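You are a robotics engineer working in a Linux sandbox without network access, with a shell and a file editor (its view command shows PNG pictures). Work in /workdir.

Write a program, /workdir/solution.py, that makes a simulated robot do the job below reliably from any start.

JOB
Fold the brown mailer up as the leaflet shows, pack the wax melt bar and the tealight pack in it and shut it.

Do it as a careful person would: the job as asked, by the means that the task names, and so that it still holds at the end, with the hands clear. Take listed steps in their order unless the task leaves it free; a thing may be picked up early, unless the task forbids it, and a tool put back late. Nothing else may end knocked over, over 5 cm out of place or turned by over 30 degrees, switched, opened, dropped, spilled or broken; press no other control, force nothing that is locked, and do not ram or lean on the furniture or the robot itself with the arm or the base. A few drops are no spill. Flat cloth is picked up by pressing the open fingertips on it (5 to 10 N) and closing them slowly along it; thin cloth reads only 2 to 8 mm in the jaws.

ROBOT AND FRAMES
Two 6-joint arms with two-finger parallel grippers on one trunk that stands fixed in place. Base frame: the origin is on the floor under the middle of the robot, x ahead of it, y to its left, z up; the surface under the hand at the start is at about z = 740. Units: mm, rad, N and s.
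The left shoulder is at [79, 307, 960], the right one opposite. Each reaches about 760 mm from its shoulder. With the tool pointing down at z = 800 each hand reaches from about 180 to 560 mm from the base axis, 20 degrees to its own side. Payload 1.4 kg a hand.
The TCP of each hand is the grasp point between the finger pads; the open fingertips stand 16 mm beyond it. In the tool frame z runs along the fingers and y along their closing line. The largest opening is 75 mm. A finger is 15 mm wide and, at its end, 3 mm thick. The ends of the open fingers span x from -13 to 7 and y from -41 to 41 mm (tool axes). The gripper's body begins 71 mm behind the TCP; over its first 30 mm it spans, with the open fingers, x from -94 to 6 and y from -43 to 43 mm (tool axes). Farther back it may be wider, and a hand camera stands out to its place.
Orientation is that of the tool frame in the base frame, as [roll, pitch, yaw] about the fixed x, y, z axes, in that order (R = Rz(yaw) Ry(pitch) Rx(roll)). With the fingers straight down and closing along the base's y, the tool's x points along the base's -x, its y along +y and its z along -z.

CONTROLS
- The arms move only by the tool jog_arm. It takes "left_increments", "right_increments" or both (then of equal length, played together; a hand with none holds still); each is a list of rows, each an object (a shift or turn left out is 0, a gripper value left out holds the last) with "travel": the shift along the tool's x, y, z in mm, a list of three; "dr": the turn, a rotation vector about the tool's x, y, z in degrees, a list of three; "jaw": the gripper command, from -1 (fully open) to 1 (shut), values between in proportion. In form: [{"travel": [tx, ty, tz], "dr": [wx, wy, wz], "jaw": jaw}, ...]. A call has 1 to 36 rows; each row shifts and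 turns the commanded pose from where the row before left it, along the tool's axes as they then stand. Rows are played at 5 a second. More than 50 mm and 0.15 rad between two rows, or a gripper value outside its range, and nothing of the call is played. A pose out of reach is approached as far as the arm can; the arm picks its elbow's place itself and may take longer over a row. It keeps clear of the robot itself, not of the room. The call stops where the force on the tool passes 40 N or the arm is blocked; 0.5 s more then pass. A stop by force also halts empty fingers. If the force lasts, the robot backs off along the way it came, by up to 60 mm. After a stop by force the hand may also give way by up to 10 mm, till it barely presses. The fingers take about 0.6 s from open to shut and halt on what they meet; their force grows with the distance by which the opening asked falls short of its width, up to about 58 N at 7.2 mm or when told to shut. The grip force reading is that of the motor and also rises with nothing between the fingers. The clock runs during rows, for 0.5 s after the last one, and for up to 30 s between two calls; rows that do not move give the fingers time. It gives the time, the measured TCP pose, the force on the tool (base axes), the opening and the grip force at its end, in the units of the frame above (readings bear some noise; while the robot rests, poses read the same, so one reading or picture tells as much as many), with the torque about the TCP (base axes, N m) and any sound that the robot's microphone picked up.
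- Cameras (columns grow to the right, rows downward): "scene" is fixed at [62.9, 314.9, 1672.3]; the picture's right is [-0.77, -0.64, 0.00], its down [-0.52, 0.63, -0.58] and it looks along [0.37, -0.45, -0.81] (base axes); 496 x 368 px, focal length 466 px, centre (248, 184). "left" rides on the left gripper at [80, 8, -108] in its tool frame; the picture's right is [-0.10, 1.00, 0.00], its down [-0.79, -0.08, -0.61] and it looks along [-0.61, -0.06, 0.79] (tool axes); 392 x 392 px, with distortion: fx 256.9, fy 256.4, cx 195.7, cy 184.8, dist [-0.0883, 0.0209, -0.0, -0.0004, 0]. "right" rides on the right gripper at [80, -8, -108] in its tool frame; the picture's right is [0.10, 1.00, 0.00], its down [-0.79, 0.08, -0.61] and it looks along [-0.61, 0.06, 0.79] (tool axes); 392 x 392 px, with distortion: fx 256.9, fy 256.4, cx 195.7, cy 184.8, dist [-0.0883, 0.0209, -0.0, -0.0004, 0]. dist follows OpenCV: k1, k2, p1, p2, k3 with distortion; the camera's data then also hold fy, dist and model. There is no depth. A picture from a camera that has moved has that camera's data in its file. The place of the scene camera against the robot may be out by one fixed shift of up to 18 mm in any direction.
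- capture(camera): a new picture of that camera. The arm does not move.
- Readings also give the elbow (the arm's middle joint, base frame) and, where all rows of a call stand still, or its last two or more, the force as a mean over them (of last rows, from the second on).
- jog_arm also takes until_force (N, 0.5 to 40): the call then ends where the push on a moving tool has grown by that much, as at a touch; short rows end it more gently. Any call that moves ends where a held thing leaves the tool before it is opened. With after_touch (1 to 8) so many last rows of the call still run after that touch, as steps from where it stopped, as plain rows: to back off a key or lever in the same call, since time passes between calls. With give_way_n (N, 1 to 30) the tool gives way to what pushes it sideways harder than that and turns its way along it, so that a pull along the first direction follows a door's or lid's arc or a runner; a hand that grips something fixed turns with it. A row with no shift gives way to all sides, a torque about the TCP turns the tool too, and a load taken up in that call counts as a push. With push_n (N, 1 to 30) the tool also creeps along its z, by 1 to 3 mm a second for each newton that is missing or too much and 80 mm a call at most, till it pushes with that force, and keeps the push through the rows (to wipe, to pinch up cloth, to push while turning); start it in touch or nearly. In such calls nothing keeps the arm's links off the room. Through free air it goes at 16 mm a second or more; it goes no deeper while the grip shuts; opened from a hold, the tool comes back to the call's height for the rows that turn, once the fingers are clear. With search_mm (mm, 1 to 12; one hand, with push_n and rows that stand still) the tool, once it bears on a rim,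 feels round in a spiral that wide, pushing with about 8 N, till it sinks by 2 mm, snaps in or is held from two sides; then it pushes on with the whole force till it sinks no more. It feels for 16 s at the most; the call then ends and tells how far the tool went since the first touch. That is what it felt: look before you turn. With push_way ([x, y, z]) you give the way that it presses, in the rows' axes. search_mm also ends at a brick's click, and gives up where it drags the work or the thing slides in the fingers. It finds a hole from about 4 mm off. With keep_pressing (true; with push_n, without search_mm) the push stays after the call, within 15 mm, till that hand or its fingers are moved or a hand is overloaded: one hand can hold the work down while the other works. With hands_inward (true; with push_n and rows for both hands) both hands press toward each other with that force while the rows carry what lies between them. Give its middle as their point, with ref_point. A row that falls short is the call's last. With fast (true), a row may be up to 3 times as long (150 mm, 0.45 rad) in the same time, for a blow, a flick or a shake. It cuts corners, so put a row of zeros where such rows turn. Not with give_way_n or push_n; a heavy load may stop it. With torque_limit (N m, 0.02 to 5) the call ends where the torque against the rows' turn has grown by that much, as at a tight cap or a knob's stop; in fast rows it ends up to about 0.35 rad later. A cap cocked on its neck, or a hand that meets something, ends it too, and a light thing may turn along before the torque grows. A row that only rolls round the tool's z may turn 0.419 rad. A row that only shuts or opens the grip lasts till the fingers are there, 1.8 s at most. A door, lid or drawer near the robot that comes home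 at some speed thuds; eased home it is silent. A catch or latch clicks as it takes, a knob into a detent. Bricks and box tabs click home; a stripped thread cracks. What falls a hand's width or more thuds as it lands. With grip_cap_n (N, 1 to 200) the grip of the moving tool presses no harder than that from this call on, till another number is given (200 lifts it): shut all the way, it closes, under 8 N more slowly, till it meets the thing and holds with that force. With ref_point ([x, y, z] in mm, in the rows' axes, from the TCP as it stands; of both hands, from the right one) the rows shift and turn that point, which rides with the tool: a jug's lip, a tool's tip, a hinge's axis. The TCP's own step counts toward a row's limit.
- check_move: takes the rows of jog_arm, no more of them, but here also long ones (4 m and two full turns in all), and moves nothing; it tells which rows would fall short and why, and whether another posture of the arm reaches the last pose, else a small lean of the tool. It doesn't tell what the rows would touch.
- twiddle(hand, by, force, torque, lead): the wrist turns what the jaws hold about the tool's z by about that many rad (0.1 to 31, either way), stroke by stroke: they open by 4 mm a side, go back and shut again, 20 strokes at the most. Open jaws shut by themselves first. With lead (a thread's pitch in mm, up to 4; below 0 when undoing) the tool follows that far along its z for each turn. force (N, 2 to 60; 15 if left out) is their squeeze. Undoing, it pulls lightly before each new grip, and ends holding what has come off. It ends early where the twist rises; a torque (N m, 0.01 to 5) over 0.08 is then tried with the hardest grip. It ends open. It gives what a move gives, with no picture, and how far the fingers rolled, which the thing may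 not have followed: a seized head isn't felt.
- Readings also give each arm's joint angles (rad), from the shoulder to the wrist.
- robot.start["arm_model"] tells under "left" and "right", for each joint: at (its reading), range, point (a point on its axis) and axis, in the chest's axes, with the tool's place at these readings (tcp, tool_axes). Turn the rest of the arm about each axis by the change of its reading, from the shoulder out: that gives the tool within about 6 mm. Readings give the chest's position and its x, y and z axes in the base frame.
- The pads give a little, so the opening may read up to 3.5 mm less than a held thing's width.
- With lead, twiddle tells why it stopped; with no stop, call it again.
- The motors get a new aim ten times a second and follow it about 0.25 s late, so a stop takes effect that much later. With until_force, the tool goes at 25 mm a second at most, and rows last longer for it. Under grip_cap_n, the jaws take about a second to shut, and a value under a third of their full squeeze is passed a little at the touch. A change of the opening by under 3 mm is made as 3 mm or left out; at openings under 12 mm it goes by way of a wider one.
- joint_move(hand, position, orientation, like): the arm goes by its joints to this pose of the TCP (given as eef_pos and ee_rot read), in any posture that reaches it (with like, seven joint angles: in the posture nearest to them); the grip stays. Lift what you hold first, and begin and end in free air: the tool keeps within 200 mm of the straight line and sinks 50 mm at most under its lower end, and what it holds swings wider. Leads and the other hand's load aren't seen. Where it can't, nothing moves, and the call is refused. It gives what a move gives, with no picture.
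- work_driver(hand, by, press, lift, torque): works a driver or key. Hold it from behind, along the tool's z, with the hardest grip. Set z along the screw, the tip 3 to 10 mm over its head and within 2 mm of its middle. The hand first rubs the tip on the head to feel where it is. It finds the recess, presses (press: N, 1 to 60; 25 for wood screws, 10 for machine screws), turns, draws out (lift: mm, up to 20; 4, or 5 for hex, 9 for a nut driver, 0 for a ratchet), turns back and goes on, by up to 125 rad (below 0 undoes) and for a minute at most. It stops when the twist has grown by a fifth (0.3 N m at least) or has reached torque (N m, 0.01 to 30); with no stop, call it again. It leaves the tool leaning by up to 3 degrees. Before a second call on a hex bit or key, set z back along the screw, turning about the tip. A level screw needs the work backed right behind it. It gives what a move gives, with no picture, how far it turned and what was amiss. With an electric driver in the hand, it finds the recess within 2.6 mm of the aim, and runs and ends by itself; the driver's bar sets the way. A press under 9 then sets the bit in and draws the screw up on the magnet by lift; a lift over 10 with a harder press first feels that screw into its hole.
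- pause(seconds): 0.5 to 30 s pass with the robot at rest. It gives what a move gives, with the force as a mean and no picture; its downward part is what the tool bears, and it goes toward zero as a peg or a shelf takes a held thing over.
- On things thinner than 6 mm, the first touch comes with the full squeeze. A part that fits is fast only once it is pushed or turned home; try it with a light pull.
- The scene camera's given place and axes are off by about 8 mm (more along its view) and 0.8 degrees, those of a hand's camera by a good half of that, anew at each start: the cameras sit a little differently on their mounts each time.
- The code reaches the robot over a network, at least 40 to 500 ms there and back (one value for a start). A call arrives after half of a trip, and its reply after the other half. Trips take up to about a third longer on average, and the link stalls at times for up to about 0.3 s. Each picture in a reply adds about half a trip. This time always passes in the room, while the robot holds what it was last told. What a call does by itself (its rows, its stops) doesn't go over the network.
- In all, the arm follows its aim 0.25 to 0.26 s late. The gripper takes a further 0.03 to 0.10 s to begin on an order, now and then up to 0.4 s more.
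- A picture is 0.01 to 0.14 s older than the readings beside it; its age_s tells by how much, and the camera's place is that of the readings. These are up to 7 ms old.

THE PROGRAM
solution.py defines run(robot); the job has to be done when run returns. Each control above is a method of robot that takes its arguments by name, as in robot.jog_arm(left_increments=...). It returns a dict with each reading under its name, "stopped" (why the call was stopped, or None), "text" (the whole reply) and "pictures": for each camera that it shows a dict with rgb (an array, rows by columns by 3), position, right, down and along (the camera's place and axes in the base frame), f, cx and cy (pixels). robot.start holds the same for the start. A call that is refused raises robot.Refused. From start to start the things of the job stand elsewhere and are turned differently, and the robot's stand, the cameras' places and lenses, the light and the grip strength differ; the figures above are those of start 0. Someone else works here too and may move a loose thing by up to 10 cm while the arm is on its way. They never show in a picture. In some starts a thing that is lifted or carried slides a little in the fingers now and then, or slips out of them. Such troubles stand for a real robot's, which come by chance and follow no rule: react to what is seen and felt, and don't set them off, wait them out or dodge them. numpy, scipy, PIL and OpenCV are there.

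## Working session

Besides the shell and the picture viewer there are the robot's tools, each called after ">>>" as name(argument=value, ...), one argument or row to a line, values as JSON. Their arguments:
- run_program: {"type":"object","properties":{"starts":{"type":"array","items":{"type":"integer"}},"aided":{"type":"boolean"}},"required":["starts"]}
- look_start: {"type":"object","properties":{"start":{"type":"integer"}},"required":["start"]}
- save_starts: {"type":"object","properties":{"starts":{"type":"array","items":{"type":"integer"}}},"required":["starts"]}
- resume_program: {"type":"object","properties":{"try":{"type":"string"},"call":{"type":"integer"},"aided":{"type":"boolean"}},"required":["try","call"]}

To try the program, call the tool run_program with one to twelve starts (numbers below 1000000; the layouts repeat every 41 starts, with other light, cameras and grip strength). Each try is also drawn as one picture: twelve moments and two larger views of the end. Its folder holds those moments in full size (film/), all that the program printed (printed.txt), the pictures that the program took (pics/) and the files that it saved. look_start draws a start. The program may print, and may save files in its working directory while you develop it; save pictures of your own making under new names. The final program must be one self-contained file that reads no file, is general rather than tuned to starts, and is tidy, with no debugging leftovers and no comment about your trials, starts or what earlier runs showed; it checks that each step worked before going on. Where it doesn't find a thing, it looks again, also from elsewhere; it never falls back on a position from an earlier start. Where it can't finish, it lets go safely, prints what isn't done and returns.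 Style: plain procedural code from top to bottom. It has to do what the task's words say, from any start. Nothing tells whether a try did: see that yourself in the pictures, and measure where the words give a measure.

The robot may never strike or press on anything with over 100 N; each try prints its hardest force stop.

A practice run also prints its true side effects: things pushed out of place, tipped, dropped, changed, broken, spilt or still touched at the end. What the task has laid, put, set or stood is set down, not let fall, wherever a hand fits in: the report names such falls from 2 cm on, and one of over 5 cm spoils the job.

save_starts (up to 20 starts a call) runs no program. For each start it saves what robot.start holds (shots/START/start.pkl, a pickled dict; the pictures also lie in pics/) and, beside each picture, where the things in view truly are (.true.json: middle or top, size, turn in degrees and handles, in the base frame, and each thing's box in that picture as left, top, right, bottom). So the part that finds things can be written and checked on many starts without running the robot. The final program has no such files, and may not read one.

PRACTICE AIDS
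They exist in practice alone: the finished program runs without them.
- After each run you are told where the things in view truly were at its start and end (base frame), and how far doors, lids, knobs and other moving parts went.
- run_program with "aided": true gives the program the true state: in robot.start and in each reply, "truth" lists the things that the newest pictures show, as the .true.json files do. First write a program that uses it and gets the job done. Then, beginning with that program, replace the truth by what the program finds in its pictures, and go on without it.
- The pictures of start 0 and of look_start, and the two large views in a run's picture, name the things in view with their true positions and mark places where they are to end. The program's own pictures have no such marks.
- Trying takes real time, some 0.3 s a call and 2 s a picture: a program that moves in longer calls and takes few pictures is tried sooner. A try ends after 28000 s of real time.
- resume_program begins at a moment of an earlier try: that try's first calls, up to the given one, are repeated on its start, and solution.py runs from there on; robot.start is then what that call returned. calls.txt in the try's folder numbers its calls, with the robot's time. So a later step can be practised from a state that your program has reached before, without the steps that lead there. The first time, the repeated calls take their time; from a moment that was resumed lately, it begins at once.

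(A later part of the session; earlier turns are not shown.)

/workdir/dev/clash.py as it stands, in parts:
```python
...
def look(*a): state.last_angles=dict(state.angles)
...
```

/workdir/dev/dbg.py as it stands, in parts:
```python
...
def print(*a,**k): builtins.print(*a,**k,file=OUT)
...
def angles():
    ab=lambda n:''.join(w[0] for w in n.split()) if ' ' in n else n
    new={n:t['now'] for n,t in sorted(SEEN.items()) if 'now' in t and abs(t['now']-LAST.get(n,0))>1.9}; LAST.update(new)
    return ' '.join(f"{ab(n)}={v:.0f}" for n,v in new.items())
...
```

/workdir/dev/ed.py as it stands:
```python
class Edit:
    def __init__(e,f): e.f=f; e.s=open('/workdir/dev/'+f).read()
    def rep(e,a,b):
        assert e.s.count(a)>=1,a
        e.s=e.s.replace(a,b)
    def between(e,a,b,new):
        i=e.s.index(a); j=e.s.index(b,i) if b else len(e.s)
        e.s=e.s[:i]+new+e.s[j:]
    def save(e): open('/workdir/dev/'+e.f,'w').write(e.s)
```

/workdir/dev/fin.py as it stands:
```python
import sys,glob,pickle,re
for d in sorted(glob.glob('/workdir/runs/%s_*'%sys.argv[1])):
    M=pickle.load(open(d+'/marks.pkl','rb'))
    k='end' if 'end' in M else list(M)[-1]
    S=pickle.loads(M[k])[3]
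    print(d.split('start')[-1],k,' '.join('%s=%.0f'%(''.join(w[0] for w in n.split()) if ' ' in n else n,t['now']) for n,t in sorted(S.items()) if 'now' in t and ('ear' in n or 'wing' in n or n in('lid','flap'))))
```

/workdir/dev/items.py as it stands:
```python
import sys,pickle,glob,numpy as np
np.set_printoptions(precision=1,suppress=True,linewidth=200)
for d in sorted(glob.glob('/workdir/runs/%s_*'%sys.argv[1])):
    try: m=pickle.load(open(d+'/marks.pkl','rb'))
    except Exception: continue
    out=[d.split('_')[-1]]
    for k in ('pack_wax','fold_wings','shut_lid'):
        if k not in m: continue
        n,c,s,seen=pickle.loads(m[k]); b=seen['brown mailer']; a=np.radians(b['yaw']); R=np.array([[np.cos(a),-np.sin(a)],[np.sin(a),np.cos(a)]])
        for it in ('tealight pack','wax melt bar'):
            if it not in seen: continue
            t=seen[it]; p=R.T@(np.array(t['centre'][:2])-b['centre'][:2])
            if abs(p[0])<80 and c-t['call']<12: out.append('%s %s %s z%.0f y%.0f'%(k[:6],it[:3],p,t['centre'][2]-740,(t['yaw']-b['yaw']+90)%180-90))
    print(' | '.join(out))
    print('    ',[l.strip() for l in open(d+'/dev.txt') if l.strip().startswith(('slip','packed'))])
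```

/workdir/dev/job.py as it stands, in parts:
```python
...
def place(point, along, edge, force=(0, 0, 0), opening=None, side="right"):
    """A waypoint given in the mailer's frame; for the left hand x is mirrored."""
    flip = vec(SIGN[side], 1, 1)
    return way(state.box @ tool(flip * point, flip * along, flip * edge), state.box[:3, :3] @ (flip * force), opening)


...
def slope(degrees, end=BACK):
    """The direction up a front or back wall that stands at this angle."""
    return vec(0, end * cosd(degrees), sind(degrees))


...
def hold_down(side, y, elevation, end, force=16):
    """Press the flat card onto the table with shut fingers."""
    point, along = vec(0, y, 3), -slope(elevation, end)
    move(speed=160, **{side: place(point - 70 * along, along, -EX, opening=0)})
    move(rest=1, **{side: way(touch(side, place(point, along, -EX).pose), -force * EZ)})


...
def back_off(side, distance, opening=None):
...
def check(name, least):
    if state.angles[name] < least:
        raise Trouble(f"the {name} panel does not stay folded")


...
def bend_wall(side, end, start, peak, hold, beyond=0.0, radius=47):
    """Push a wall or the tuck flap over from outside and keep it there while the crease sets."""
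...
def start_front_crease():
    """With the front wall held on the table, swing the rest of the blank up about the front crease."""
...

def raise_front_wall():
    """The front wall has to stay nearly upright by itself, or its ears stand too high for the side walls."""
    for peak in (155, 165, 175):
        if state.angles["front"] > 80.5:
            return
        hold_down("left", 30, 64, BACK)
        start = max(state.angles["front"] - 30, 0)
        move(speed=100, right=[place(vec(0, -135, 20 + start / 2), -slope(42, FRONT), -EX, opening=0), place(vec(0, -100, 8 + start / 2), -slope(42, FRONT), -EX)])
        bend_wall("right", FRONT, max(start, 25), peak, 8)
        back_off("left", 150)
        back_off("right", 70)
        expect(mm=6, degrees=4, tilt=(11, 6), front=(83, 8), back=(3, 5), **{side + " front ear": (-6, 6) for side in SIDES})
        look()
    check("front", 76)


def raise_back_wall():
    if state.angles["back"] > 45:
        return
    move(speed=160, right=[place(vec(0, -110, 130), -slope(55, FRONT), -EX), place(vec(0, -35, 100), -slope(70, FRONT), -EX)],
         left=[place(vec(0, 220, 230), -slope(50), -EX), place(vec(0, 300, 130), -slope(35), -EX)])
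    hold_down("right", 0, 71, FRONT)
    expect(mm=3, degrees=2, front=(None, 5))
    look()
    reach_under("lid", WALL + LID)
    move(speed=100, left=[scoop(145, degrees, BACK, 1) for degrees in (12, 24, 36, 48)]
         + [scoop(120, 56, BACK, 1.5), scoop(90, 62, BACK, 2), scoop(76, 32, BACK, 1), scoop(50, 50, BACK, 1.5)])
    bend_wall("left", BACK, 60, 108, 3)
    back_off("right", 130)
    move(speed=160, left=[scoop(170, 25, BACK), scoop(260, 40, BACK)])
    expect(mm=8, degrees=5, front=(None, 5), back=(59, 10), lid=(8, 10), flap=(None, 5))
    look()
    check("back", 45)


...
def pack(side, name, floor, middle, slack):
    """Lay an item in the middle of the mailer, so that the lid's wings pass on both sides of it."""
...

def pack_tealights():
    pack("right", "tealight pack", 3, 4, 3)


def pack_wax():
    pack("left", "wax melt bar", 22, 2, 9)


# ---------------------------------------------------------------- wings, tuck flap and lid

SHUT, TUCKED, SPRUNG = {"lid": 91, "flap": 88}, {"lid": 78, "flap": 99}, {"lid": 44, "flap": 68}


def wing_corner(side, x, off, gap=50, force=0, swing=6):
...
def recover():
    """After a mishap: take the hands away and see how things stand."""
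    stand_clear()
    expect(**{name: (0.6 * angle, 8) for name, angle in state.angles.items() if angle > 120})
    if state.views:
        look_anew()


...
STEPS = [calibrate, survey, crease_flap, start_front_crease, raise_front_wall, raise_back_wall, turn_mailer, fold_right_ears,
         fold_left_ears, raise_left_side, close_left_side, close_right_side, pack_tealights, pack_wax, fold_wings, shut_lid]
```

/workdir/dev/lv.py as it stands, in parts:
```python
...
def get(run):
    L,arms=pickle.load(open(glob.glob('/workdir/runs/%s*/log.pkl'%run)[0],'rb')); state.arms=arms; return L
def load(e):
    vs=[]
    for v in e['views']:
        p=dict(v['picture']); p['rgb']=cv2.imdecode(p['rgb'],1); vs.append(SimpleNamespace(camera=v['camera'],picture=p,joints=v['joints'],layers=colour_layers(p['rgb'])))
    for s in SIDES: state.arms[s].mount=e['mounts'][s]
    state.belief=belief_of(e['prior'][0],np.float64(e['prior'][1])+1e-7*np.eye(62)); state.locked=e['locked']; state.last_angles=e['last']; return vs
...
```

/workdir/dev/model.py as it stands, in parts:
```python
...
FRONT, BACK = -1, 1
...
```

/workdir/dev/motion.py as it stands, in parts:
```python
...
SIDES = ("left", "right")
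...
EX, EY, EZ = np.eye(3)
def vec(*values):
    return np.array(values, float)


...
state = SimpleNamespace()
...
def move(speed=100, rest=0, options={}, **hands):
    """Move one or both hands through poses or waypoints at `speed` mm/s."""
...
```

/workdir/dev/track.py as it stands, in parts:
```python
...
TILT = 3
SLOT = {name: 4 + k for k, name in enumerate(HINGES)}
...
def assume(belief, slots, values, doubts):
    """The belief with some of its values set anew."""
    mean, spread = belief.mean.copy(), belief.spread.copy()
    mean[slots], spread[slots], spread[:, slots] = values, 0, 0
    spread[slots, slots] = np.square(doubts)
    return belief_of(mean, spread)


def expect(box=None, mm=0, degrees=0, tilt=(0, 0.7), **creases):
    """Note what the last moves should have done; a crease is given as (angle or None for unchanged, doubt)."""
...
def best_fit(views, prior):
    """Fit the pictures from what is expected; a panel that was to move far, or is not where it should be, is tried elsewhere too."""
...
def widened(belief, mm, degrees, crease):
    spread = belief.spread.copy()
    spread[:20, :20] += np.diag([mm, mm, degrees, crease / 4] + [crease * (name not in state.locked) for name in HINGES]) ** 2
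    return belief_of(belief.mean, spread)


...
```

```bash
cd /workdir; ls v | head -50; ls; python3 - <<'EOF'
import re
for s,a,b in ((41,'pack_tealights','pack_wax'),(13,'crease_flap','start_front'),(19,'crease_flap','start_front'),(18,'start_front','raise_back'),(21,'survey','start_front'),(23,'survey','start_front')):
    t=open('/workdir/runs/103_start%d/dev.txt'%s).read()
    print('=====',s); print('\n'.join(l[:170] for l in t[t.find(a):t.find('\n'+b)].splitlines()))
EOF
```

```text
m.png
m2.png
s0.png
dev
pics
runs
shots
solution.py
start0
v
===== 41
pack_tealights 527 c259
  item [ 464. -400.] 84 d [-2. -2.] 1
STOP stopped in row 6 (right hand): the held thing left the tool; the commanded pose is now the measured one
TROUBLE the tealight pack is not between the fingers
  L29 c281 q0.53* [404 -54 y-90]  | llw~33
pack_tealights 567 c281
  L30 c284 q0.53 [404 -54 y-90]  | llw~31
  packed 0.0 [99. 99.] true [354.  71.]
  item [ 474. -410.] 81 d [-1. -2.] 1
TROUBLE the tealight pack is not between the fingers
  L31 c298 q0.52* [404 -54 y-90]  | llw~22
pack_tealights 605 c298
  L32 c301 q0.53 [404 -54 y-90]  | llw~22
  packed 0.0 [99. 99.] true [392. 144.]
  item [ 552. -448.] 84 d [ 4. -2.] -1
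  L33 c314 q0.37* [404 -54 y-90] 
  slip 0.7 2.1
down r goal [10.  0.  9.] err [-0.   0.2 -0.2] felt [-0.3  0.6 -4.6] [404 -54 y-90 t1] 
  L34 c321 q0.51 [404 -54 y-90] 
  packed 0.88 [-1.5 -0. ] true [-2.  0.]
down r goal [14.  0.  9.] err [ 0.1 -1.9  2.1] felt [-0.7  1.2 -6.2] [404 -54 y-90] 
  L35 c331 q0.53 [404 -54 y-90] flap=56
  packed 0.83 [ 4.4 -2.2] true [ 5. -2.]
===== 13
crease_flap 9 c7
  L1 c13 q0.63 [341 -31 y-93] 
  L2 c19 q0.47 [329 -62 y-61] 
  L3 c25 q0.62 [389 -81 y-19] 
  L4 c31 q0.68 [403 -93 y4] 
  L5 c34 q0.73 [403 -93 y4] 
  L6 c54 q0.79 [403 -93 y4] back=6
    .peak [405 -105 y4 t7] flap=94
  L7 c72 q0.53 [405 -105 y4 t7] flap=52 | d[-3 8 0]
TROUBLE the flap panel does not stay folded
IK left miss 0 lean 8 [-0.58, 0.57, 1.45, 1.5, 0.78, -0.56]
  L8 c85 q0.54* [405 -105 y4 t7] 
crease_flap 144 c85
===== 19
crease_flap 10 c7
STOP stopped in row 10 (left hand): the force on the tool passed its limit at 40 N (the readings are from after the stop); the commanded pose is now the me
  L1 c15 q0.57 [394 -46 y-24] 
  L2 c21 q0.67 [406 -67 y1] 
  L3 c24 q0.64 [406 -67 y1]  | d[-7 -0 -0]
  L4 c44 q0.68 [406 -67 y1] back=7 | d[-8 -1 0]
    .peak [404 -81 y3 t3] back=2
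  L5 c62 q0.51 [404 -83 y3 t3] back=6 | d[-7 5 0]
TROUBLE the flap panel does not stay folded
IK left miss 0 lean 9 [-0.61, 0.64, 1.29, 1.5, 0.8, -0.68]
  L6 c75 q0.46* [404 -83 y3 t3]  | d[-7 2 0]
crease_flap 152 c75
  L7 c78 q0.46 [404 -83 y3 t3]  | d[-7 2 0]
  L8 c98 q0.71 [403 -83 y3] back=8 | d[-7 0 0]
    .peak [404 -82 y3 t9] flap=115
  L9 c116 q0.51 [404 -82 y3 t9] flap=65 | d[-9 2 -0] | back~2
===== 18
start_front_crease 130 c72
    .peak [412 -111 y5 t76] back=21 front=76 lo=2 lid=5 ro=2
  L8 c84 q0.61 [408 -69 y4 t7] back=7 front=30 lo=0 lid=-0 ro=0 | front~-10
TROUBLE the front panel does not stay folded
IK left miss 0 lean 7 [0.51, 0.59, 0.81, 1.5, 1.32, 0.67]
IK right miss 0 lean 7 [-0.41, 0.69, 1.17, 1.5, 0.88, -0.5]
  L9 c97 q0.64* [408 -69 y4 t7]  | front~77
start_front_crease 176 c97
raise_front_wall 176 c97
    .peak [408 -70 y4] 
  L10 c112 q0.54 [407 -69 y4 t2]  | front~69 lfe~-7
    .peak [407 -69 y4] 
  L11 c127 q0.55 [407 -69 y4 t2]  | front~68
    .peak [407 -69 y4] front=27
  L12 c142 q0.55 [406 -69 y4 t2] front=30 | front~69 lfe~-6
TROUBLE the front panel does not stay folded
IK right miss 0 lean 9 [-0.45, 0.71, 1.18, 1.5, 0.79, -0.52]
  L13 c155 q0.61* [406 -69 y4 t2]  | d[1 6 -0] | front~21
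raise_front_wall 312 c155
    .peak [406 -69 y4] front=147 lfe=-28 rfe=-28
  L14 c170 q0.70 [406 -68 y4 t8] front=86 lfe=-12 rfe=-12 | lfe~-6
===== 21
survey 8 c3
  L0 c7 q0.64* [488 -109 y-102] 
crease_flap 9 c7
STOP left hand out of reach, approached as far as the arm can: row 12 (row 12: the arm would meet the robot's body; short by 20.0 mm and 0.0 rad)
STOP left hand out of reach, approached as far as the arm can: row 1 (row 1: the arm would meet the robot's body; short by 39.0 mm and 0.087 rad)
STOP left hand out of reach, approached as far as the arm can: row 1 (row 1: the arm would meet the robot's body; short by 37.0 mm and 0.087 rad)
STOP left hand out of reach, approached as far as the arm can: row 1 (row 1: the arm would meet the robot's body; short by 40.0 mm and 0.087 rad)
  L1 c18 q0.57 [397 -86 y-75] 
  L2 c24 q0.61 [360 -117 y-36]  | d[-5 -6 -0]
  L3 c30 q0.58 [394 -130 y4] 
  L4 c33 q0.69 [394 -130 y4]  | d[-6 -3 -0]
  L5 c53 q0.70 [394 -130 y4] back=6 | d[-9 -3 -0]
    .peak [396 -135 y4 t6] flap=107
  L6 c71 q0.63 [396 -135 y4] flap=60 | d[-10 -2 -0]
===== 23
survey 6 c3
  L0 c7 q0.73* [364 -71 y-54] 
crease_flap 8 c7
STOP stopped in row 11 (left hand): the force on the tool passed its limit at 40 N (the readings are from after the stop); the commanded pose is now the me
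  L1 c15 q0.61 [393 -71 y-19] 
  L2 c21 q0.67 [407 -76 y5] 
  L3 c24 q0.66 [407 -76 y5] 
  L4 c44 q0.74 [407 -76 y5] back=7
    .peak [409 -86 y4 t7] flap=96
  L5 c62 q0.43 [409 -86 y4 t7] flap=54
```

```bash
cd /workdir/dev; python3 lv.py 103_start18 8 9 10 13; grep -n "front" ../runs/103_start*/dev.txt | grep -E "L[0-9]+ .*front=(2|3|4)[0-9]" | cut -c1-150
```

```text
../runs/103_start13/dev.txt:21:  L9 c97 q0.61 [404 -102 y3 t6] back=6 front=30 lo=0 lid=-1 ro=0
../runs/103_start14/dev.txt:17:  L8 c82 q0.69 [407 -58 y8] back=-0 front=30 lo=0 lid=16 ro=0
../runs/103_start16/dev.txt:16:  L7 c78 q0.66 [417 -89 y3 t7] back=7 front=29 lo=0 lid=-1 ro=0
../runs/103_start17/dev.txt:17:  L8 c84 q0.64 [399 -13 y1 t6] back=7 front=30 lid=-1
../runs/103_start18/dev.txt:17:  L8 c84 q0.61 [408 -69 y4 t7] back=7 front=30 lo=0 lid=-0 ro=0 | front~-10
../runs/103_start18/dev.txt:29:  L12 c142 q0.55 [406 -69 y4 t2] front=30 | front~69 lfe~-6
../runs/103_start19/dev.txt:24:  L10 c128 q0.69 [402 -80 y2 t2] back=10 front=29 lo=0 lid=-0 ro=0
../runs/103_start21/dev.txt:20:  L7 c83 q0.62 [396 -132 y4 t7] back=7 front=30 lid=-0 | d[-8 -8 -1]
../runs/103_start23/dev.txt:16:  L6 c74 q0.64 [409 -83 y3 t6] back=7 front=29 lo=0 lid=-1
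../runs/103_start24/dev.txt:16:  L7 c78 q0.68 [403 -70 y1 t7] back=7 front=30 lid=-0
../runs/103_start25/dev.txt:17:  L8 c84 q0.64 [409 -113 y4 t7] back=7 front=30 lid=-0 | d[-7 -2 -1]
../runs/103_start29/dev.txt:15:  L6 c72 q0.65 [403 -59 y-2 t8] back=8 front=30 lid=-0
../runs/103_start41/dev.txt:15:  L6 c72 q0.63 [402 -163 y-1 t8] back=8 front=30 lid=-0
```

View /workdir/v/m.png

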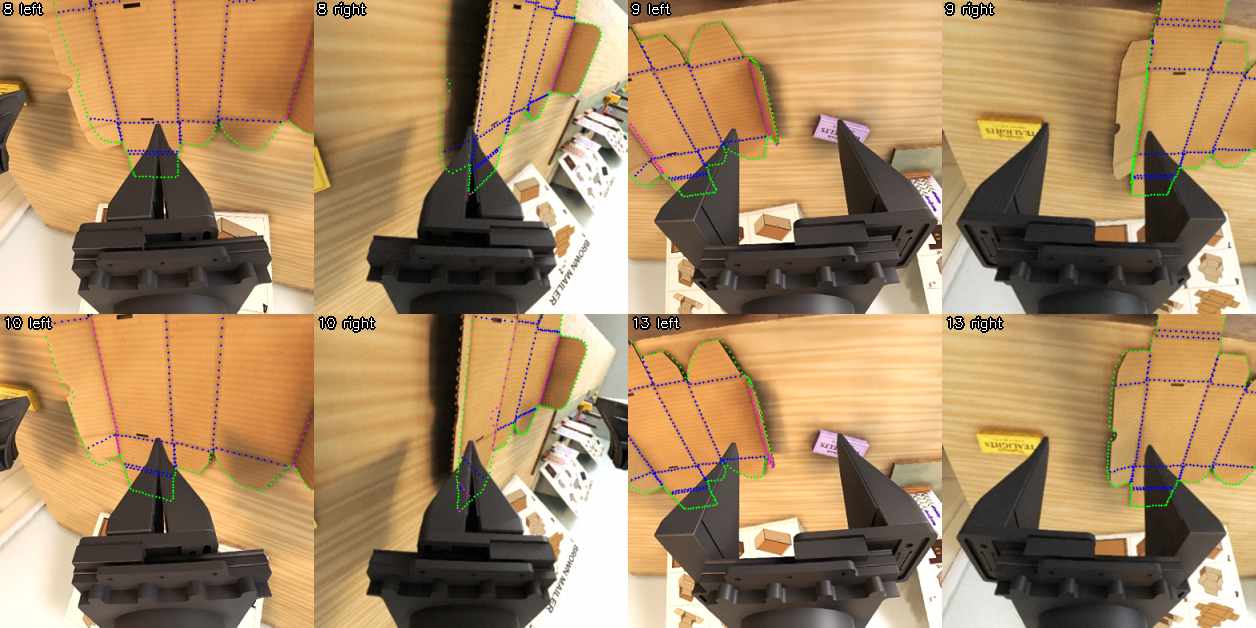

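```bash
cd /workdir/dev; cat > t14.py <<'EOF'
exec(open('/workdir/dev/lv.py').read().split("if __name__")[0])
import sys
for d in sorted(glob.glob('/workdir/runs/10[23]_*')):
    L=get(d.split('/')[-1]+'/../'+d.split('/')[-1]) if 0 else None
    L,arms=pickle.load(open(d+'/log.pkl','rb')); state.arms=arms
    for k,e in enumerate(L):
        if e['step']=='start_front_crease' and len(e['views'])==2:
            out=[]
            for mean,doubt in ((35,15),(30,6),(30,4)):
                vs=load(e); prior=widened(assume(state.belief,SLOT['front'],mean,doubt),1.2,.6,1.2)
                b=best_fit(vs,prior); out.append('%.0f t%.0f s%.0f'%(b.mean[SLOT['front']],b.mean[3],b.score))
            print(d.split('/')[-1],k,'true %.0f t%s'%(e['seen']['front']['now'],e['seen']['brown mailer']['tilt']),out,flush=True)
EOF
time python3 t14.py
```

```text
102_start1 7 true 30 t6 ['27 t6 s80', '27 t6 s80', '28 t6 s77']
102_start10 6 true 30 t7 ['35 t4 s73', '35 t5 s73', '34 t5 s73']
102_start11 8 true 30 t5 ['28 t6 s79', '29 t5 s76', '29 t5 s76']
102_start13 10 true 29 t6 ['28 t6 s76', '28 t6 s77', '28 t6 s77']
102_start2 8 true 30 t6 ['-6 t6 s72', '-6 t6 s72', '-6 t6 s72']
102_start26 6 true 31 t7 ['32 t8 s72', '32 t8 s72', '32 t8 s72']
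102_start4 7 true 30 t7 ['36 t4 s75', '35 t4 s75', '35 t5 s75']
102_start41 7 true 30 t9 ['31 t7 s70', '30 t7 s69', '30 t7 s69']
102_start6 7 true 30 t7 ['28 t7 s80', '28 t7 s80', '28 t7 s80']
102_start7 6 true 29 t7 ['26 t7 s79', '26 t7 s79', '26 t7 s79']
102_start8 6 true 30 t8 ['35 t4 s68', '34 t5 s68', '34 t5 s68']
102_start9 7 true 30 t8 ['35 t5 s74', '34 t5 s74', '34 t5 s74']
103_start13 9 true 30 t6 ['28 t6 s74', '29 t6 s74', '29 t6 s74']
103_start14 8 true 30 t0 ['28 t0 s88', '28 t0 s88', '28 t0 s88']
103_start16 7 true 29 t7 ['27 t6 s86', '27 t6 s86', '27 t6 s86']
103_start17 8 true 30 t6 ['28 t7 s82', '28 t7 s82', '28 t7 s82']
103_start18 8 true 30 t7 ['-10 t8 s79', '-10 t8 s79', '-10 t8 s79']
103_start19 10 true 29 t2 ['25 t2 s85', '25 t2 s83', '25 t2 s83']
103_start21 7 true 30 t7 ['27 t7 s75', '27 t7 s75', '27 t7 s75']
103_start23 6 true 29 t6 ['26 t6 s83', '26 t6 s83', '26 t6 s83']
103_start24 7 true 30 t7 ['35 t4 s83', '35 t4 s83', '35 t4 s83']
103_start25 8 true 30 t7 ['28 t7 s80', '28 t7 s81', '28 t7 s81']
103_start29 6 true 30 t8 ['30 t7 s81', '30 t7 s80', '30 t7 s80']
103_start41 6 true 30 t8 ['31 t7 s70', '31 t7 s70', '31 t7 s70']
real	1m47.296s
user	3m14.128s
sys	0m0.515s
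```

```bash
cd /workdir; sed -n 275,305p runs/103_start41/calls.txt | cut -c1-150; ls runs/103_start41/pics | awk -F_ '$1>270 && $1<312' | grep png
```

```text
275 559.0 s jog_arm
276 561.5 s jog_arm
277 562.3 s jog_arm
278 566.9 s jog_arm
279 567.0 s capture
280 567.1 s capture
281 567.2 s capture
282 580.0 s jog_arm
283 580.0 s capture
284 580.1 s capture
285 584.4 s jog_arm
286 584.4 s capture
287 587.8 s jog_arm
288 593.6 s jog_arm
289 594.7 s jog_arm
290 597.2 s jog_arm
291 598.8 s jog_arm
292 599.5 s jog_arm
293 600.4 s jog_arm
294 601.2 s jog_arm
295 605.4 s jog_arm
296 605.5 s capture
297 605.6 s capture
298 605.7 s capture
299 618.5 s jog_arm
300 618.5 s capture
301 618.6 s capture
302 623.1 s jog_arm
303 623.2 s capture
304 625.8 s jog_arm
305 626.0 s capture
271_left.png
272_right.png
299_left.png
300_right.png
302_right.png
```

```bash
cd /workdir; cat > /tmp/lf.py <<'EOF'
import json,glob,cv2,numpy as np
best=[]
for f in glob.glob('/workdir/shots/*/pics/*.true.json')+glob.glob('/workdir/start0/pics/*.true.json'):
    t=json.load(open(f)); t=t if isinstance(t,list) else t.get('things',t)
    for x in t:
        if isinstance(x,dict) and 'leaflet' in x.get('name',''):
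            b=x.get('box'); best.append(((b[2]-b[0])*(b[3]-b[1]),f,b))
best.sort(reverse=True); print(best[:5])
EOF
python3 /tmp/lf.py; ls runs | head -8; ls runs/001*/pics | head -30
```

```text
[]
002_start1
004_start0
005_start0
006_start20
006_start9
007_start35
008_start9
009_start35ls: cannot access 'runs/001*/pics': No such file or directory
```

```bash
cd /workdir; ls runs/002_start1 runs/002_start1/pics | head -40; ls pics | head; ls dev/old | head -30; ls -la /tmp/*.png 2>/dev/null | head
```

```text
runs/002_start1:
pics

runs/002_start1/pics:
000_left.json
000_left.png
000_right.json
000_right.png
000_scene.json
000_scene.png
e1.py
e10.py
e11.py
e12.py
e13.py
e14.py
e15.py
e16.py
e17.py
e18.py
e19.py
e2.py
e20.py
e21.py
e22.py
e23.py
e24.py
e25.py
e26.py
e27.py
e28.py
e29.py
e3.py
e30.py
e31.py
e32.py
e33.py
e34.py
e35.py
e36.py
```

View /workdir/runs/103_start19/film.png

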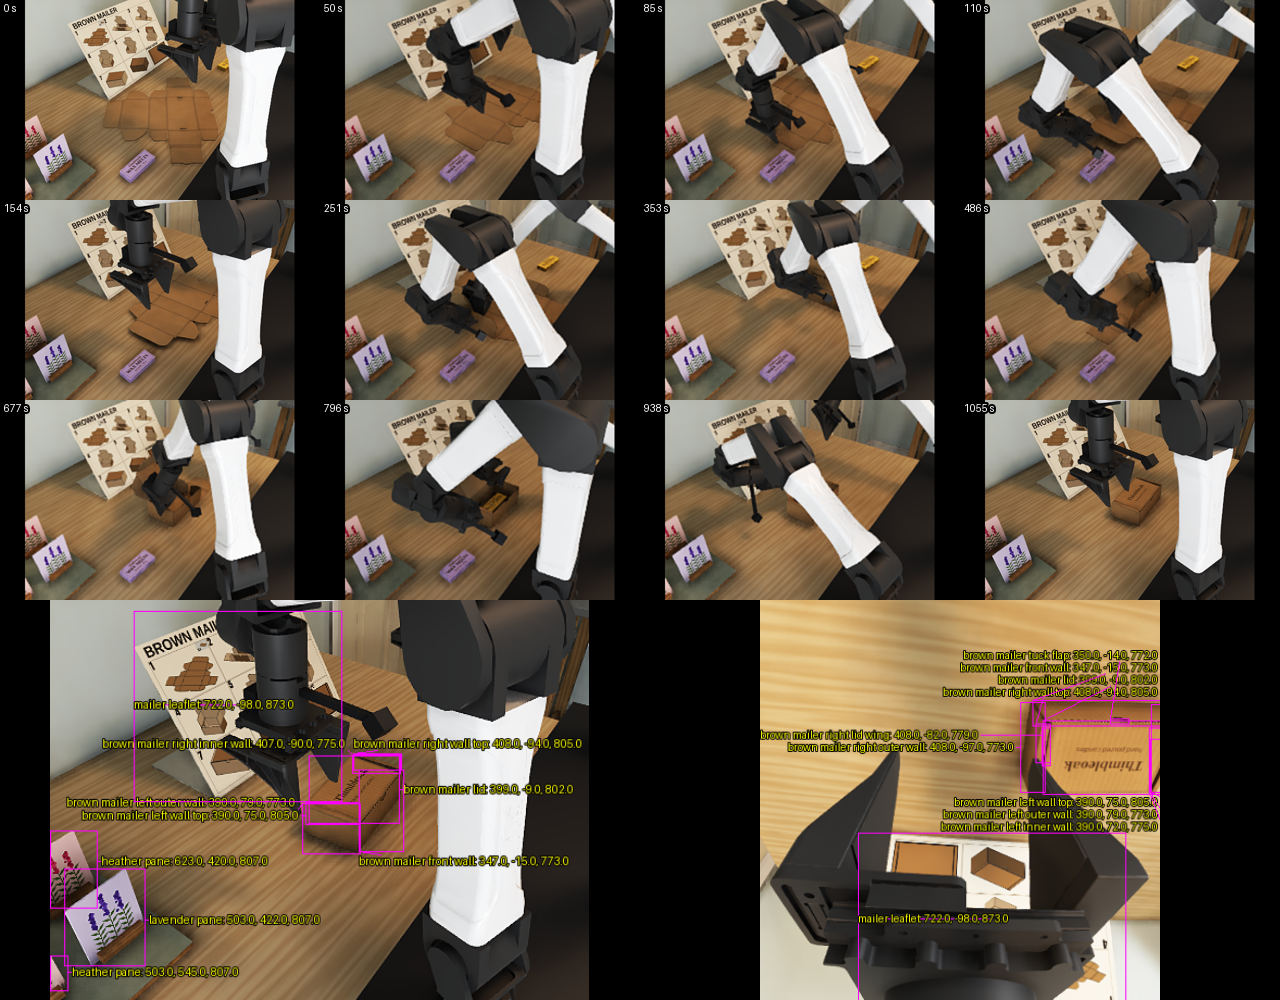

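```bash
cd /workdir; cat > /tmp/lf.py <<'EOF'
import cv2,numpy as np,glob
ims=[]
for f in ('runs/103_start16/pics/000_scene.png','runs/103_start21/pics/000_scene.png','start0/pics/000_scene.png'):
    im=cv2.imread(f)
    if im is None: print('no',f); continue
    ims.append(cv2.resize(im[0:210,40:300],None,fx=2.4,fy=2.4,interpolation=cv2.INTER_CUBIC))
cv2.imwrite('v/m.png',np.hstack(ims[:2]))
EOF
python3 /tmp/lf.py; grep -l -i leaflet dev/old/*.py dev/*.py | head; ls runs/00[3-9]*/ | head -40
```

```text
dev/v2.py
runs/004_start0/:
calls.txt
film
film.png
pics
printed.txt
solution.py

runs/005_start0/:
calls.txt
film
film.png
pics
printed.txt
solution.py

runs/006_start20/:
calls.txt
film
film.png
log.pkl
pics
printed.txt
solution.py

runs/006_start9/:
calls.txt
film
film.png
log.pkl
pics
printed.txt
solution.py

runs/007_start35/:
calls.txt
film
film.png
pics
printed.txt
```

View /workdir/v/m.png

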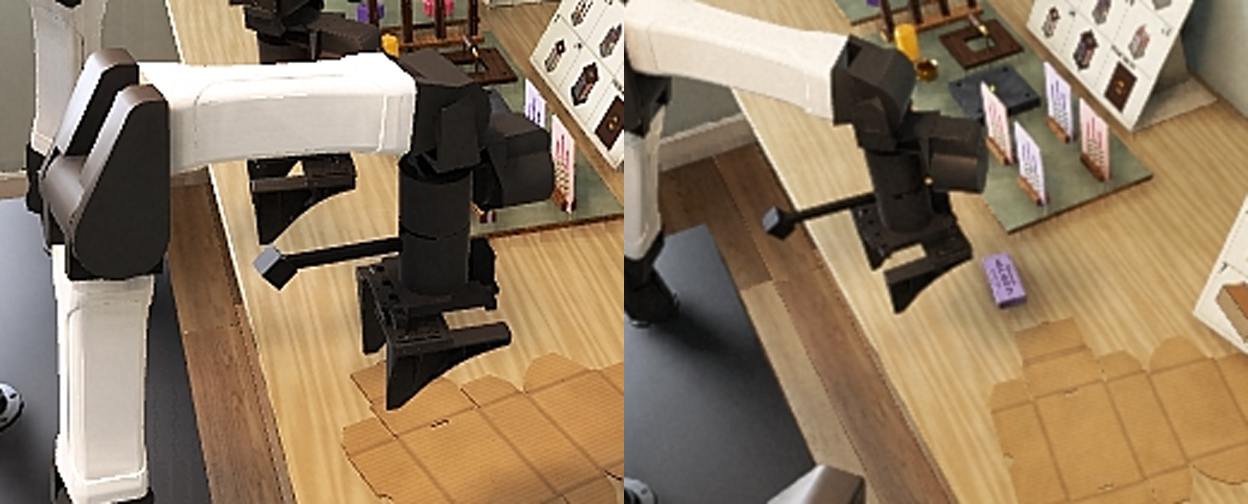

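```bash
cd /workdir; cat dev/v2.py; ls runs/004_start0/pics runs/005_start0/pics | head -40; ls v pics; ls *.png /workdir/dev/*.png 2>/dev/null
```

```text
import json,glob,numpy as np
for n in range(40):
    T={}
    for f in glob.glob('../shots/%d/pics/*.true.json'%n):
        d=json.load(open(f))
        for t in (d if isinstance(d,list) else d['things']): T[t['name']]=t
    g=lambda k:('%4.0f %4.0f %4.0f'%(*T[k]['centre'][:2],T[k]['yaw'])) if k in T else '    -    -    -'
    print(n,g('brown mailer'),'|',g('wax melt bar'),'|',g('tealight pack'),'|',g('lavender pane'),'|',g('heather pane'),'|',g('mailer leaflet'))
print(T['brown mailer']); print([k for k in T if 'mailer' not in k])
runs/004_start0/pics:
000_left.json
000_left.png
000_right.json
000_right.png
000_scene.json
000_scene.png
002_right.json
002_right.png
004_right.json
004_right.png
008_right.json
008_right.png
010_right.json
010_right.png
013_right.json
013_right.png
015_right.json
015_right.png
016_scene.json
016_scene.png

runs/005_start0/pics:
000_left.json
000_left.png
000_right.json
000_right.png
000_scene.json
000_scene.png
003_right.json
003_right.png
006_right.json
006_right.png
008_right.json
008_right.png
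012_right.json
012_right.png
014_right.json
014_right.png
017_right.json
pics:

v:
m.png
m2.png
s0.png
```

```bash
cd /workdir; cat > /tmp/lf.py <<'EOF'
import cv2,numpy as np,glob,json
best=[]
for f in glob.glob('runs/0[0-2]*/pics/*.json')+glob.glob('shots/*/pics/*scene.json'):
    if 'true' in f: continue
    c=json.load(open(f))
    try: p=np.array(c['position']); a=np.array(c['along'])
    except Exception: continue
    d=np.array([760,-60,873])-p; n=np.linalg.norm(d)
    if d@a/n>0.93 and a[0]>0.6: best.append((n,f))
best.sort(); print(best[:6])
ims=[cv2.resize(cv2.imread(f.replace('.json','.png')),(640,640),interpolation=cv2.INTER_CUBIC) for n,f in best[:2]]
if ims: cv2.imwrite('v/m.png',np.hstack(ims))
EOF
python3 /tmp/lf.py; ls runs/103_start19/film
```

```text
[(np.float64(399.05343000655944), 'runs/004_start0/pics/008_right.json'), (np.float64(425.0640069448365), 'runs/004_start0/pics/004_right.json'), (np.float64(521.2708413099662), 'runs/004_start0/pics/002_right.json')]
00_0s.png
01_50s.png
02_85s.png
03_110s.png
04_154s.png
05_251s.png
06_353s.png
07_486s.png
08_677s.png
09_796s.png
10_938s.png
11_1055s.png
```

View /workdir/v/m.png

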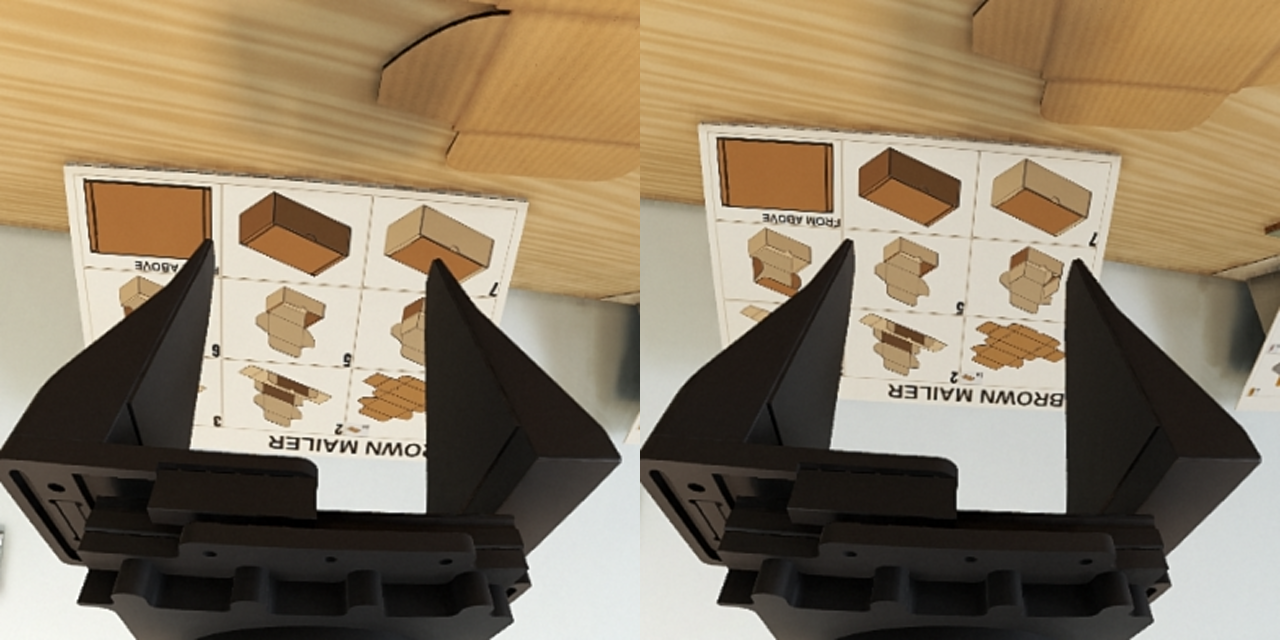

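```bash
cd /workdir/dev; cp job.py job_103.py; cat > /tmp/e.py <<'EOF'
import sys; sys.path.insert(0,'/workdir/dev')
from ed import Edit
e=Edit('job.py')
e.between('def raise_front_wall():','def raise_back_wall():','''def raise_front_wall():
    """The front wall has to stay nearly upright by itself, or its ears stand too high for the side walls."""
    for peak in (155, 165, 175):
        start_front_crease()
        hold_down("left", 30, 64, BACK)
        move(speed=100, right=[place(vec(0, -135, 20), -slope(42, FRONT), -EX, opening=0), place(vec(0, -100, 8), -slope(42, FRONT), -EX)])
        bend_wall("right", FRONT, 25, peak, 8)
        back_off("left", 150)
        back_off("right", 70)
        expect(mm=6, degrees=4, tilt=(11, 6), front=(83, 8), back=(3, 5), **{side + " front ear": (-6, 6) for side in SIDES})
        look()
        if state.angles["front"] > 80.5:
            return
    check("front", 76)


''')
e.between('def pack_tealights():','# ---------------------------------------------------------------- wings, tuck','''def pack_wax():
    pack("left", "wax melt bar", 3, 3, 8)


def pack_tealights():
    pack("right", "tealight pack", 21, 4, 3)


''')
e.rep('pack_tealights, pack_wax, fold_wings','pack_wax, pack_tealights, fold_wings')
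e.rep('''    expect(**{name: (0.6 * angle, 8) for''','''    expect(tilt=(state.belief.mean[TILT], 3), **{name: (0.6 * angle, 8) for''')
e.save()
EOF
python3 /tmp/e.py; sed -i "s/for k in ('pack_wax','fold_wings','shut_lid')/for k in ('pack_tealights','fold_wings','shut_lid')/" items.py; sed -i '1s/.*/import sys,glob,pickle,re,numpy as np\nfrom types import SimpleNamespace/' fin.py; python3 clash.py 0 pack raise_front; ./B
```

```text
raise_front_wall
   [254, 43]  l:finger-base 10@3/4
   [254, 43]  l:finger-base 10@1/2
   [256, 207]  r:finger-front 0@5/9,body-r front ear 3@9/9
   [256, 211]  r:finger-front 1@1/17,body-r front ear 3@1/17
   [256, 211]  r:finger-front 1@1/17,body-r front ear 3@1/17
   [256, 213]  r:finger-front 0@4/7,body-r front ear 8@1/7
   [257, 53, 49]  l:finger-base 10@1/3
   [257, 55]  l:finger-base 10@1/8
pack_wax
   [728, 716, 698, 685]  l:finger-back 10@1/3
   [728, 716, 698, 687]  l:finger-lid 12@1/6
   [728, 723, 704]  l:finger-back 5@10/11
   [728, 723, 708, 685]  l:finger-back 10@1/3
   [728, 723, 708, 687]  l:finger-lid 12@1/6
pack_tealights
   [732, 716, 698, 685]  r:finger-back 12@1/3
   [732, 723, 704]  r:finger-back 6@9/10
   [732, 723, 708, 685]  r:finger-back 12@1/3
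```

>>> run_program(
  starts=[31,33,36,37,38,39,3,5,12,18,20,22],
  aided=true,
)

```text
start 31: the program ran to its end; ended at 818 s after 383 calls; force stops 0; side effects: none; picture: runs/104_start31/film.png
truly, at the start (base frame, mm): brown mailer middle [368.0, -88.0, 741.0], turned -89.0 degrees; wax melt bar middle [387.0, 236.0, 749.0], turned -100.0 degrees; brown mailer inside top [372.0, -87.0, 743.0], turned -89.0 degrees; tealight pack middle [407.0, -413.0, 749.0], turned -103.0 degrees; brown mailer left wall top middle [364.0, 67.0, 741.0], turned to -0.0 degrees (shut 90.0, open 0.0); brown mailer left inner wall middle [363.0, 101.0, 741.0], turned to -0.0 degrees (shut 90.0, open 0.0); brown mailer left outer wall middle [365.0, 32.0, 741.0], turned to -0.0 degrees (shut 90.0, open 0.0); brown mailer left front ear middle [284.0, 18.0, 741.0], turned to -0.0 degrees (shut 90.0, open 0.0); brown mailer left back ear middle [447.0, 22.0, 741.0], turned to 0.0 degrees (shut 90.0, open 0.0); brown mailer front wall middle [285.0, -90.0, 741.0], turned to 0.0 degrees (shut 90.0, open 0.0); brown mailer back wall middle [451.0, -85.0, 741.0], turned to -0.0 degrees (shut 90.0, open 0.0); brown mailer left lid wing middle [530.0, 17.0, 741.0], turned to 0.0 degrees (shut 90.0, open 0.0); brown mailer lid middle [532.0, -83.0, 741.0], turned to -0.0 degrees (shut 90.0, open 0.0); brown mailer right front ear middle [289.0, -197.0, 741.0], turned to -0.0 degrees (shut 90.0, open 0.0); brown mailer right outer wall middle [371.0, -208.0, 741.0], turned to -0.0 degrees (shut 90.0, open 0.0); brown mailer right back ear middle [452.0, -193.0, 741.0], turned to 0.0 degrees (shut 90.0, open 0.0)
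truly, at the end (base frame, mm): brown mailer right wall top middle [409.0, -105.0, 805.0], turned to 81.3 degrees (shut 90.0, open 0.0); brown mailer left wall top middle [390.0, 65.0, 805.0], turned to 79.3 degrees (shut 90.0, open 0.0); brown mailer right outer wall middle [410.0, -108.0, 773.0], turned to 89.6 degrees (shut 90.0, open 0.0); brown mailer right lid wing middle [410.0, -93.0, 779.0], turned to 97.3 degrees (shut 90.0, open 0.0); brown mailer right inner wall middle [409.0, -101.0, 775.0], turned to 98.0 degrees (shut 90.0, open 0.0); brown mailer left outer wall middle [389.0, 68.0, 773.0], turned to 89.7 degrees (shut 90.0, open 0.0); brown mailer left inner wall middle [390.0, 61.0, 775.0], turned to 99.9 degrees (shut 90.0, open 0.0); brown mailer left lid wing middle [393.0, 51.0, 780.0], turned to 103.2 degrees (shut 90.0, open 0.0); brown mailer lid middle [400.0, -20.0, 802.0], turned to 91.5 degrees (shut 90.0, open 0.0); brown mailer front wall middle [348.0, -26.0, 773.0], turned to 89.2 degrees (shut 90.0, open 0.0); brown mailer tuck flap middle [351.0, -26.0, 772.0], turned to 88.1 degrees (shut 90.0, open 0.0); brown mailer back wall middle [450.0, -14.0, 773.0], turned to 91.2 degrees (shut 90.0, open 0.0); lavender pane middle [553.0, 420.0, 807.0], turned -90.0 degrees; heather pane middle [673.0, 420.0, 807.0], turned -90.0 degrees; heather pane middle [553.0, 545.0, 807.0], turned -90.0 degrees
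truly, parts that move: brown mailer left wall top turns from 90 (shut) to 0 (open) degrees: -0 at the start, -0 to 88.6 on the way, 79.3 at the end; brown mailer left inner wall turns from 90 (shut) to 0 (open) degrees: -0 at the start, -0 to 110.7 on the way, 99.9 at the end; brown mailer left outer wall turns from 90 (shut) to 0 (open) degrees: -0 at the start, -0 to 91.6 on the way, 89.7 at the end; brown mailer left front ear turns from 90 (shut) to 0 (open) degrees: -0 at the start, -23.6 to 137.1 on the way, 89.5 at the end; brown mailer left back ear turns from 90 (shut) to 0 (open) degrees: 0 at the start, -5.6 to 142.3 on the way, 89.5 at the end; brown mailer front wall turns from 90 (shut) to 0 (open) degrees: 0 at the start, 0 to 145.1 on the way, 89.2 at the end; brown mailer back wall turns from 90 (shut) to 0 (open) degrees: -0 at the start, -0 to 104.9 on the way, 91.2 at the end; brown mailer left lid wing turns from 90 (shut) to 0 (open) degrees: 0 at the start, 0 to 172 on the way, 103.2 at the end
END

start 33: the program ran to its end; ended at 931 s after 413 calls; force stops 0; side effects: none; picture: runs/104_start33/film.png
truly, at the start (base frame, mm): brown mailer middle [388.0, 111.0, 741.0], turned -120.0 degrees; wax melt bar middle [407.0, 372.0, 749.0], turned -93.0 degrees; brown mailer inside top [392.0, 109.0, 743.0], turned -120.0 degrees; tealight pack middle [391.0, -307.0, 749.0], turned -114.0 degrees; lavender pane middle [553.0, 520.0, 807.0], turned -90.0 degrees; heather pane middle [553.0, 645.0, 807.0], turned -90.0 degrees; brown mailer left front ear middle [371.0, 244.0, 741.0], turned to -0.0 degrees (shut 90.0, open 0.0); brown mailer left inner wall middle [483.0, 274.0, 741.0], turned to -0.0 degrees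 (shut 90.0, open 0.0); heather pane middle [673.0, 520.0, 807.0], turned -90.0 degrees; brown mailer left wall top middle [466.0, 245.0, 741.0], turned to -0.0 degrees (shut 90.0, open 0.0); lavender pane middle [673.0, 645.0, 807.0], turned -90.0 degrees; brown mailer left outer wall middle [448.0, 214.0, 741.0], turned to -0.0 degrees (shut 90.0, open 0.0)
truly, at the end (base frame, mm): brown mailer left wall top middle [382.0, 76.0, 805.0], turned to 81.0 degrees (shut 90.0, open 0.0); brown mailer right wall top middle [398.0, -93.0, 805.0], turned to 80.3 degrees (shut 90.0, open 0.0); brown mailer left outer wall middle [382.0, 80.0, 773.0], turned to 89.6 degrees (shut 90.0, open 0.0); brown mailer left inner wall middle [382.0, 73.0, 775.0], turned to 98.2 degrees (shut 90.0, open 0.0); brown mailer right outer wall middle [398.0, -97.0, 773.0], turned to 89.6 degrees (shut 90.0, open 0.0); brown mailer left lid wing middle [385.0, 63.0, 780.0], turned to 103.2 degrees (shut 90.0, open 0.0); brown mailer right inner wall middle [397.0, -90.0, 775.0], turned to 99.0 degrees (shut 90.0, open 0.0); brown mailer right lid wing middle [398.0, -82.0, 779.0], turned to 97.8 degrees (shut 90.0, open 0.0); brown mailer lid middle [390.0, -9.0, 802.0], turned to 91.5 degrees (shut 90.0, open 0.0); brown mailer front wall middle [338.0, -13.0, 773.0], turned to 89.2 degrees (shut 90.0, open 0.0); brown mailer tuck flap middle [341.0, -13.0, 772.0], turned to 88.1 degrees (shut 90.0, open 0.0); brown mailer back wall middle [440.0, -4.0, 773.0], turned to 91.2 degrees (shut 90.0, open 0.0); lavender pane middle [553.0, 520.0, 807.0], turned -90.0 degrees
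truly, parts that move: brown mailer left front ear turns from 90 (shut) to 0 (open) degrees: -0 at the start, -27.8 to 147 on the way, 89.5 at the end; brown mailer left inner wall turns from 90 (shut) to 0 (open) degrees: -0 at the start, -0 to 111.1 on the way, 98.2 at the end; brown mailer left wall top turns from 90 (shut) to 0 (open) degrees: -0 at the start, -0 to 98.4 on the way, 81 at the end; brown mailer left outer wall turns from 90 (shut) to 0 (open) degrees: -0 at the start, -0 to 90.4 on the way, 89.6 at the end; brown mailer front wall turns from 90 (shut) to 0 (open) degrees: 0 at the start, 0 to 146.5 on the way, 89.2 at the end; brown mailer right inner wall turns from 90 (shut) to 0 (open) degrees: -0 at the start, -0.5 to 110.5 on the way, 99 at the end; brown mailer right front ear turns from 90 (shut) to 0 (open) degrees: -0 at the start, -27.8 to 148.2 on the way, 89.5 at the end; brown mailer right wall top turns from 90 (shut) to 0 (open) degrees: -0 at the start, -1.3 to 99.3 on the way, 80.3 at the end
END

start 36: the program ran to its end; ended at 881 s after 427 calls; force stops 0; side effects: none; picture: runs/104_start36/film.png
truly, at the start (base frame, mm): brown mailer middle [336.0, -32.0, 741.0], turned -129.0 degrees; wax melt bar middle [372.0, 253.0, 749.0], turned -95.0 degrees; brown mailer inside top [339.0, -34.0, 743.0], turned -129.0 degrees; tealight pack middle [408.0, -414.0, 749.0], turned -91.0 degrees; brown mailer left front ear middle [340.0, 103.0, 741.0], turned to -0.0 degrees (shut 90.0, open 0.0); brown mailer front wall middle [272.0, 21.0, 741.0], turned to 0.0 degrees (shut 90.0, open 0.0); brown mailer left outer wall middle [411.0, 61.0, 741.0], turned to -0.0 degrees (shut 90.0, open 0.0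); brown mailer left wall top middle [433.0, 88.0, 741.0], turned to -0.0 degrees (shut 90.0, open 0.0); brown mailer right back ear middle [331.0, -166.0, 741.0], turned to 0.0 degrees (shut 90.0, open 0.0); brown mailer right lid wing middle [400.0, -213.0, 741.0], turned to 0.0 degrees (shut 90.0, open 0.0); brown mailer left inner wall middle [455.0, 115.0, 741.0], turned to -0.0 degrees (shut 90.0, open 0.0); brown mailer right wall top middle [238.0, -152.0, 741.0], turned to -0.0 degrees (shut 90.0, open 0.0); brown mailer right outer wall middle [260.0, -125.0, 741.0], turned to -0.0 degrees (shut 90.0, open 0.0); brown mailer right inner wall middle [216.0, -178.0, 741.0], turned to -0.0 degrees (shut 90.0, open 0.0); brown mailer left back ear middle [467.0, 0.0, 741.0], turned to 0.0 degrees (shut 90.0, open 0.0); brown mailer back wall middle [400.0, -84.0, 741.0], turned to -0.0 degrees (shut 90.0, open 0.0)
truly, at the end (base frame, mm): brown mailer right wall top middle [402.0, -97.0, 805.0], turned to 79.9 degrees (shut 90.0, open 0.0); brown mailer left wall top middle [383.0, 72.0, 805.0], turned to 79.2 degrees (shut 90.0, open 0.0); brown mailer right outer wall middle [403.0, -101.0, 773.0], turned to 89.6 degrees (shut 90.0, open 0.0); brown mailer right inner wall middle [402.0, -94.0, 775.0], turned to 99.4 degrees (shut 90.0, open 0.0); brown mailer right lid wing middle [403.0, -86.0, 779.0], turned to 97.5 degrees (shut 90.0, open 0.0); brown mailer left outer wall middle [382.0, 75.0, 773.0], turned to 89.7 degrees (shut 90.0, open 0.0); brown mailer left inner wall middle [383.0, 68.0, 775.0], turned to 100.1 degrees (shut 90.0, open 0.0); brown mailer lid middle [393.0, -13.0, 802.0], turned to 91.5 degrees (shut 90.0, open 0.0); brown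 mailer front wall middle [341.0, -19.0, 773.0], turned to 89.2 degrees (shut 90.0, open 0.0); brown mailer tuck flap middle [344.0, -19.0, 772.0], turned to 88.1 degrees (shut 90.0, open 0.0); brown mailer back wall middle [443.0, -7.0, 773.0], turned to 91.2 degrees (shut 90.0, open 0.0); lavender pane middle [553.0, 420.0, 807.0], turned -90.0 degrees; heather pane middle [673.0, 420.0, 807.0], turned -90.0 degrees; heather pane middle [553.0, 545.0, 807.0], turned -90.0 degrees
truly, parts that move: brown mailer left front ear turns from 90 (shut) to 0 (open) degrees: -0 at the start, -22.8 to 141 on the way, 89.5 at the end; brown mailer front wall turns from 90 (shut) to 0 (open) degrees: 0 at the start, 0 to 144.8 on the way, 89.2 at the end; brown mailer left outer wall turns from 90 (shut) to 0 (open) degrees: -0 at the start, -0 to 91 on the way, 89.7 at the end; brown mailer left wall top turns from 90 (shut) to 0 (open) degrees: -0 at the start, -0 to 91.5 on the way, 79.2 at the end; brown mailer right back ear turns from 90 (shut) to 0 (open) degrees: 0 at the start, -5.7 to 137.9 on the way, 89.5 at the end; brown mailer right lid wing turns from 90 (shut) to 0 (open) degrees: 0 at the start, 0 to 163.9 on the way, 97.5 at the end; brown mailer left inner wall turns from 90 (shut) to 0 (open) degrees: -0 at the start, -0.1 to 110.6 on the way, 100.1 at the end; brown mailer right wall top turns from 90 (shut) to 0 (open) degrees: -0 at the start, -0.1 to 99.2 on the way, 79.9 at the end
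raise_back_wall: the back panel does not stay folded
END

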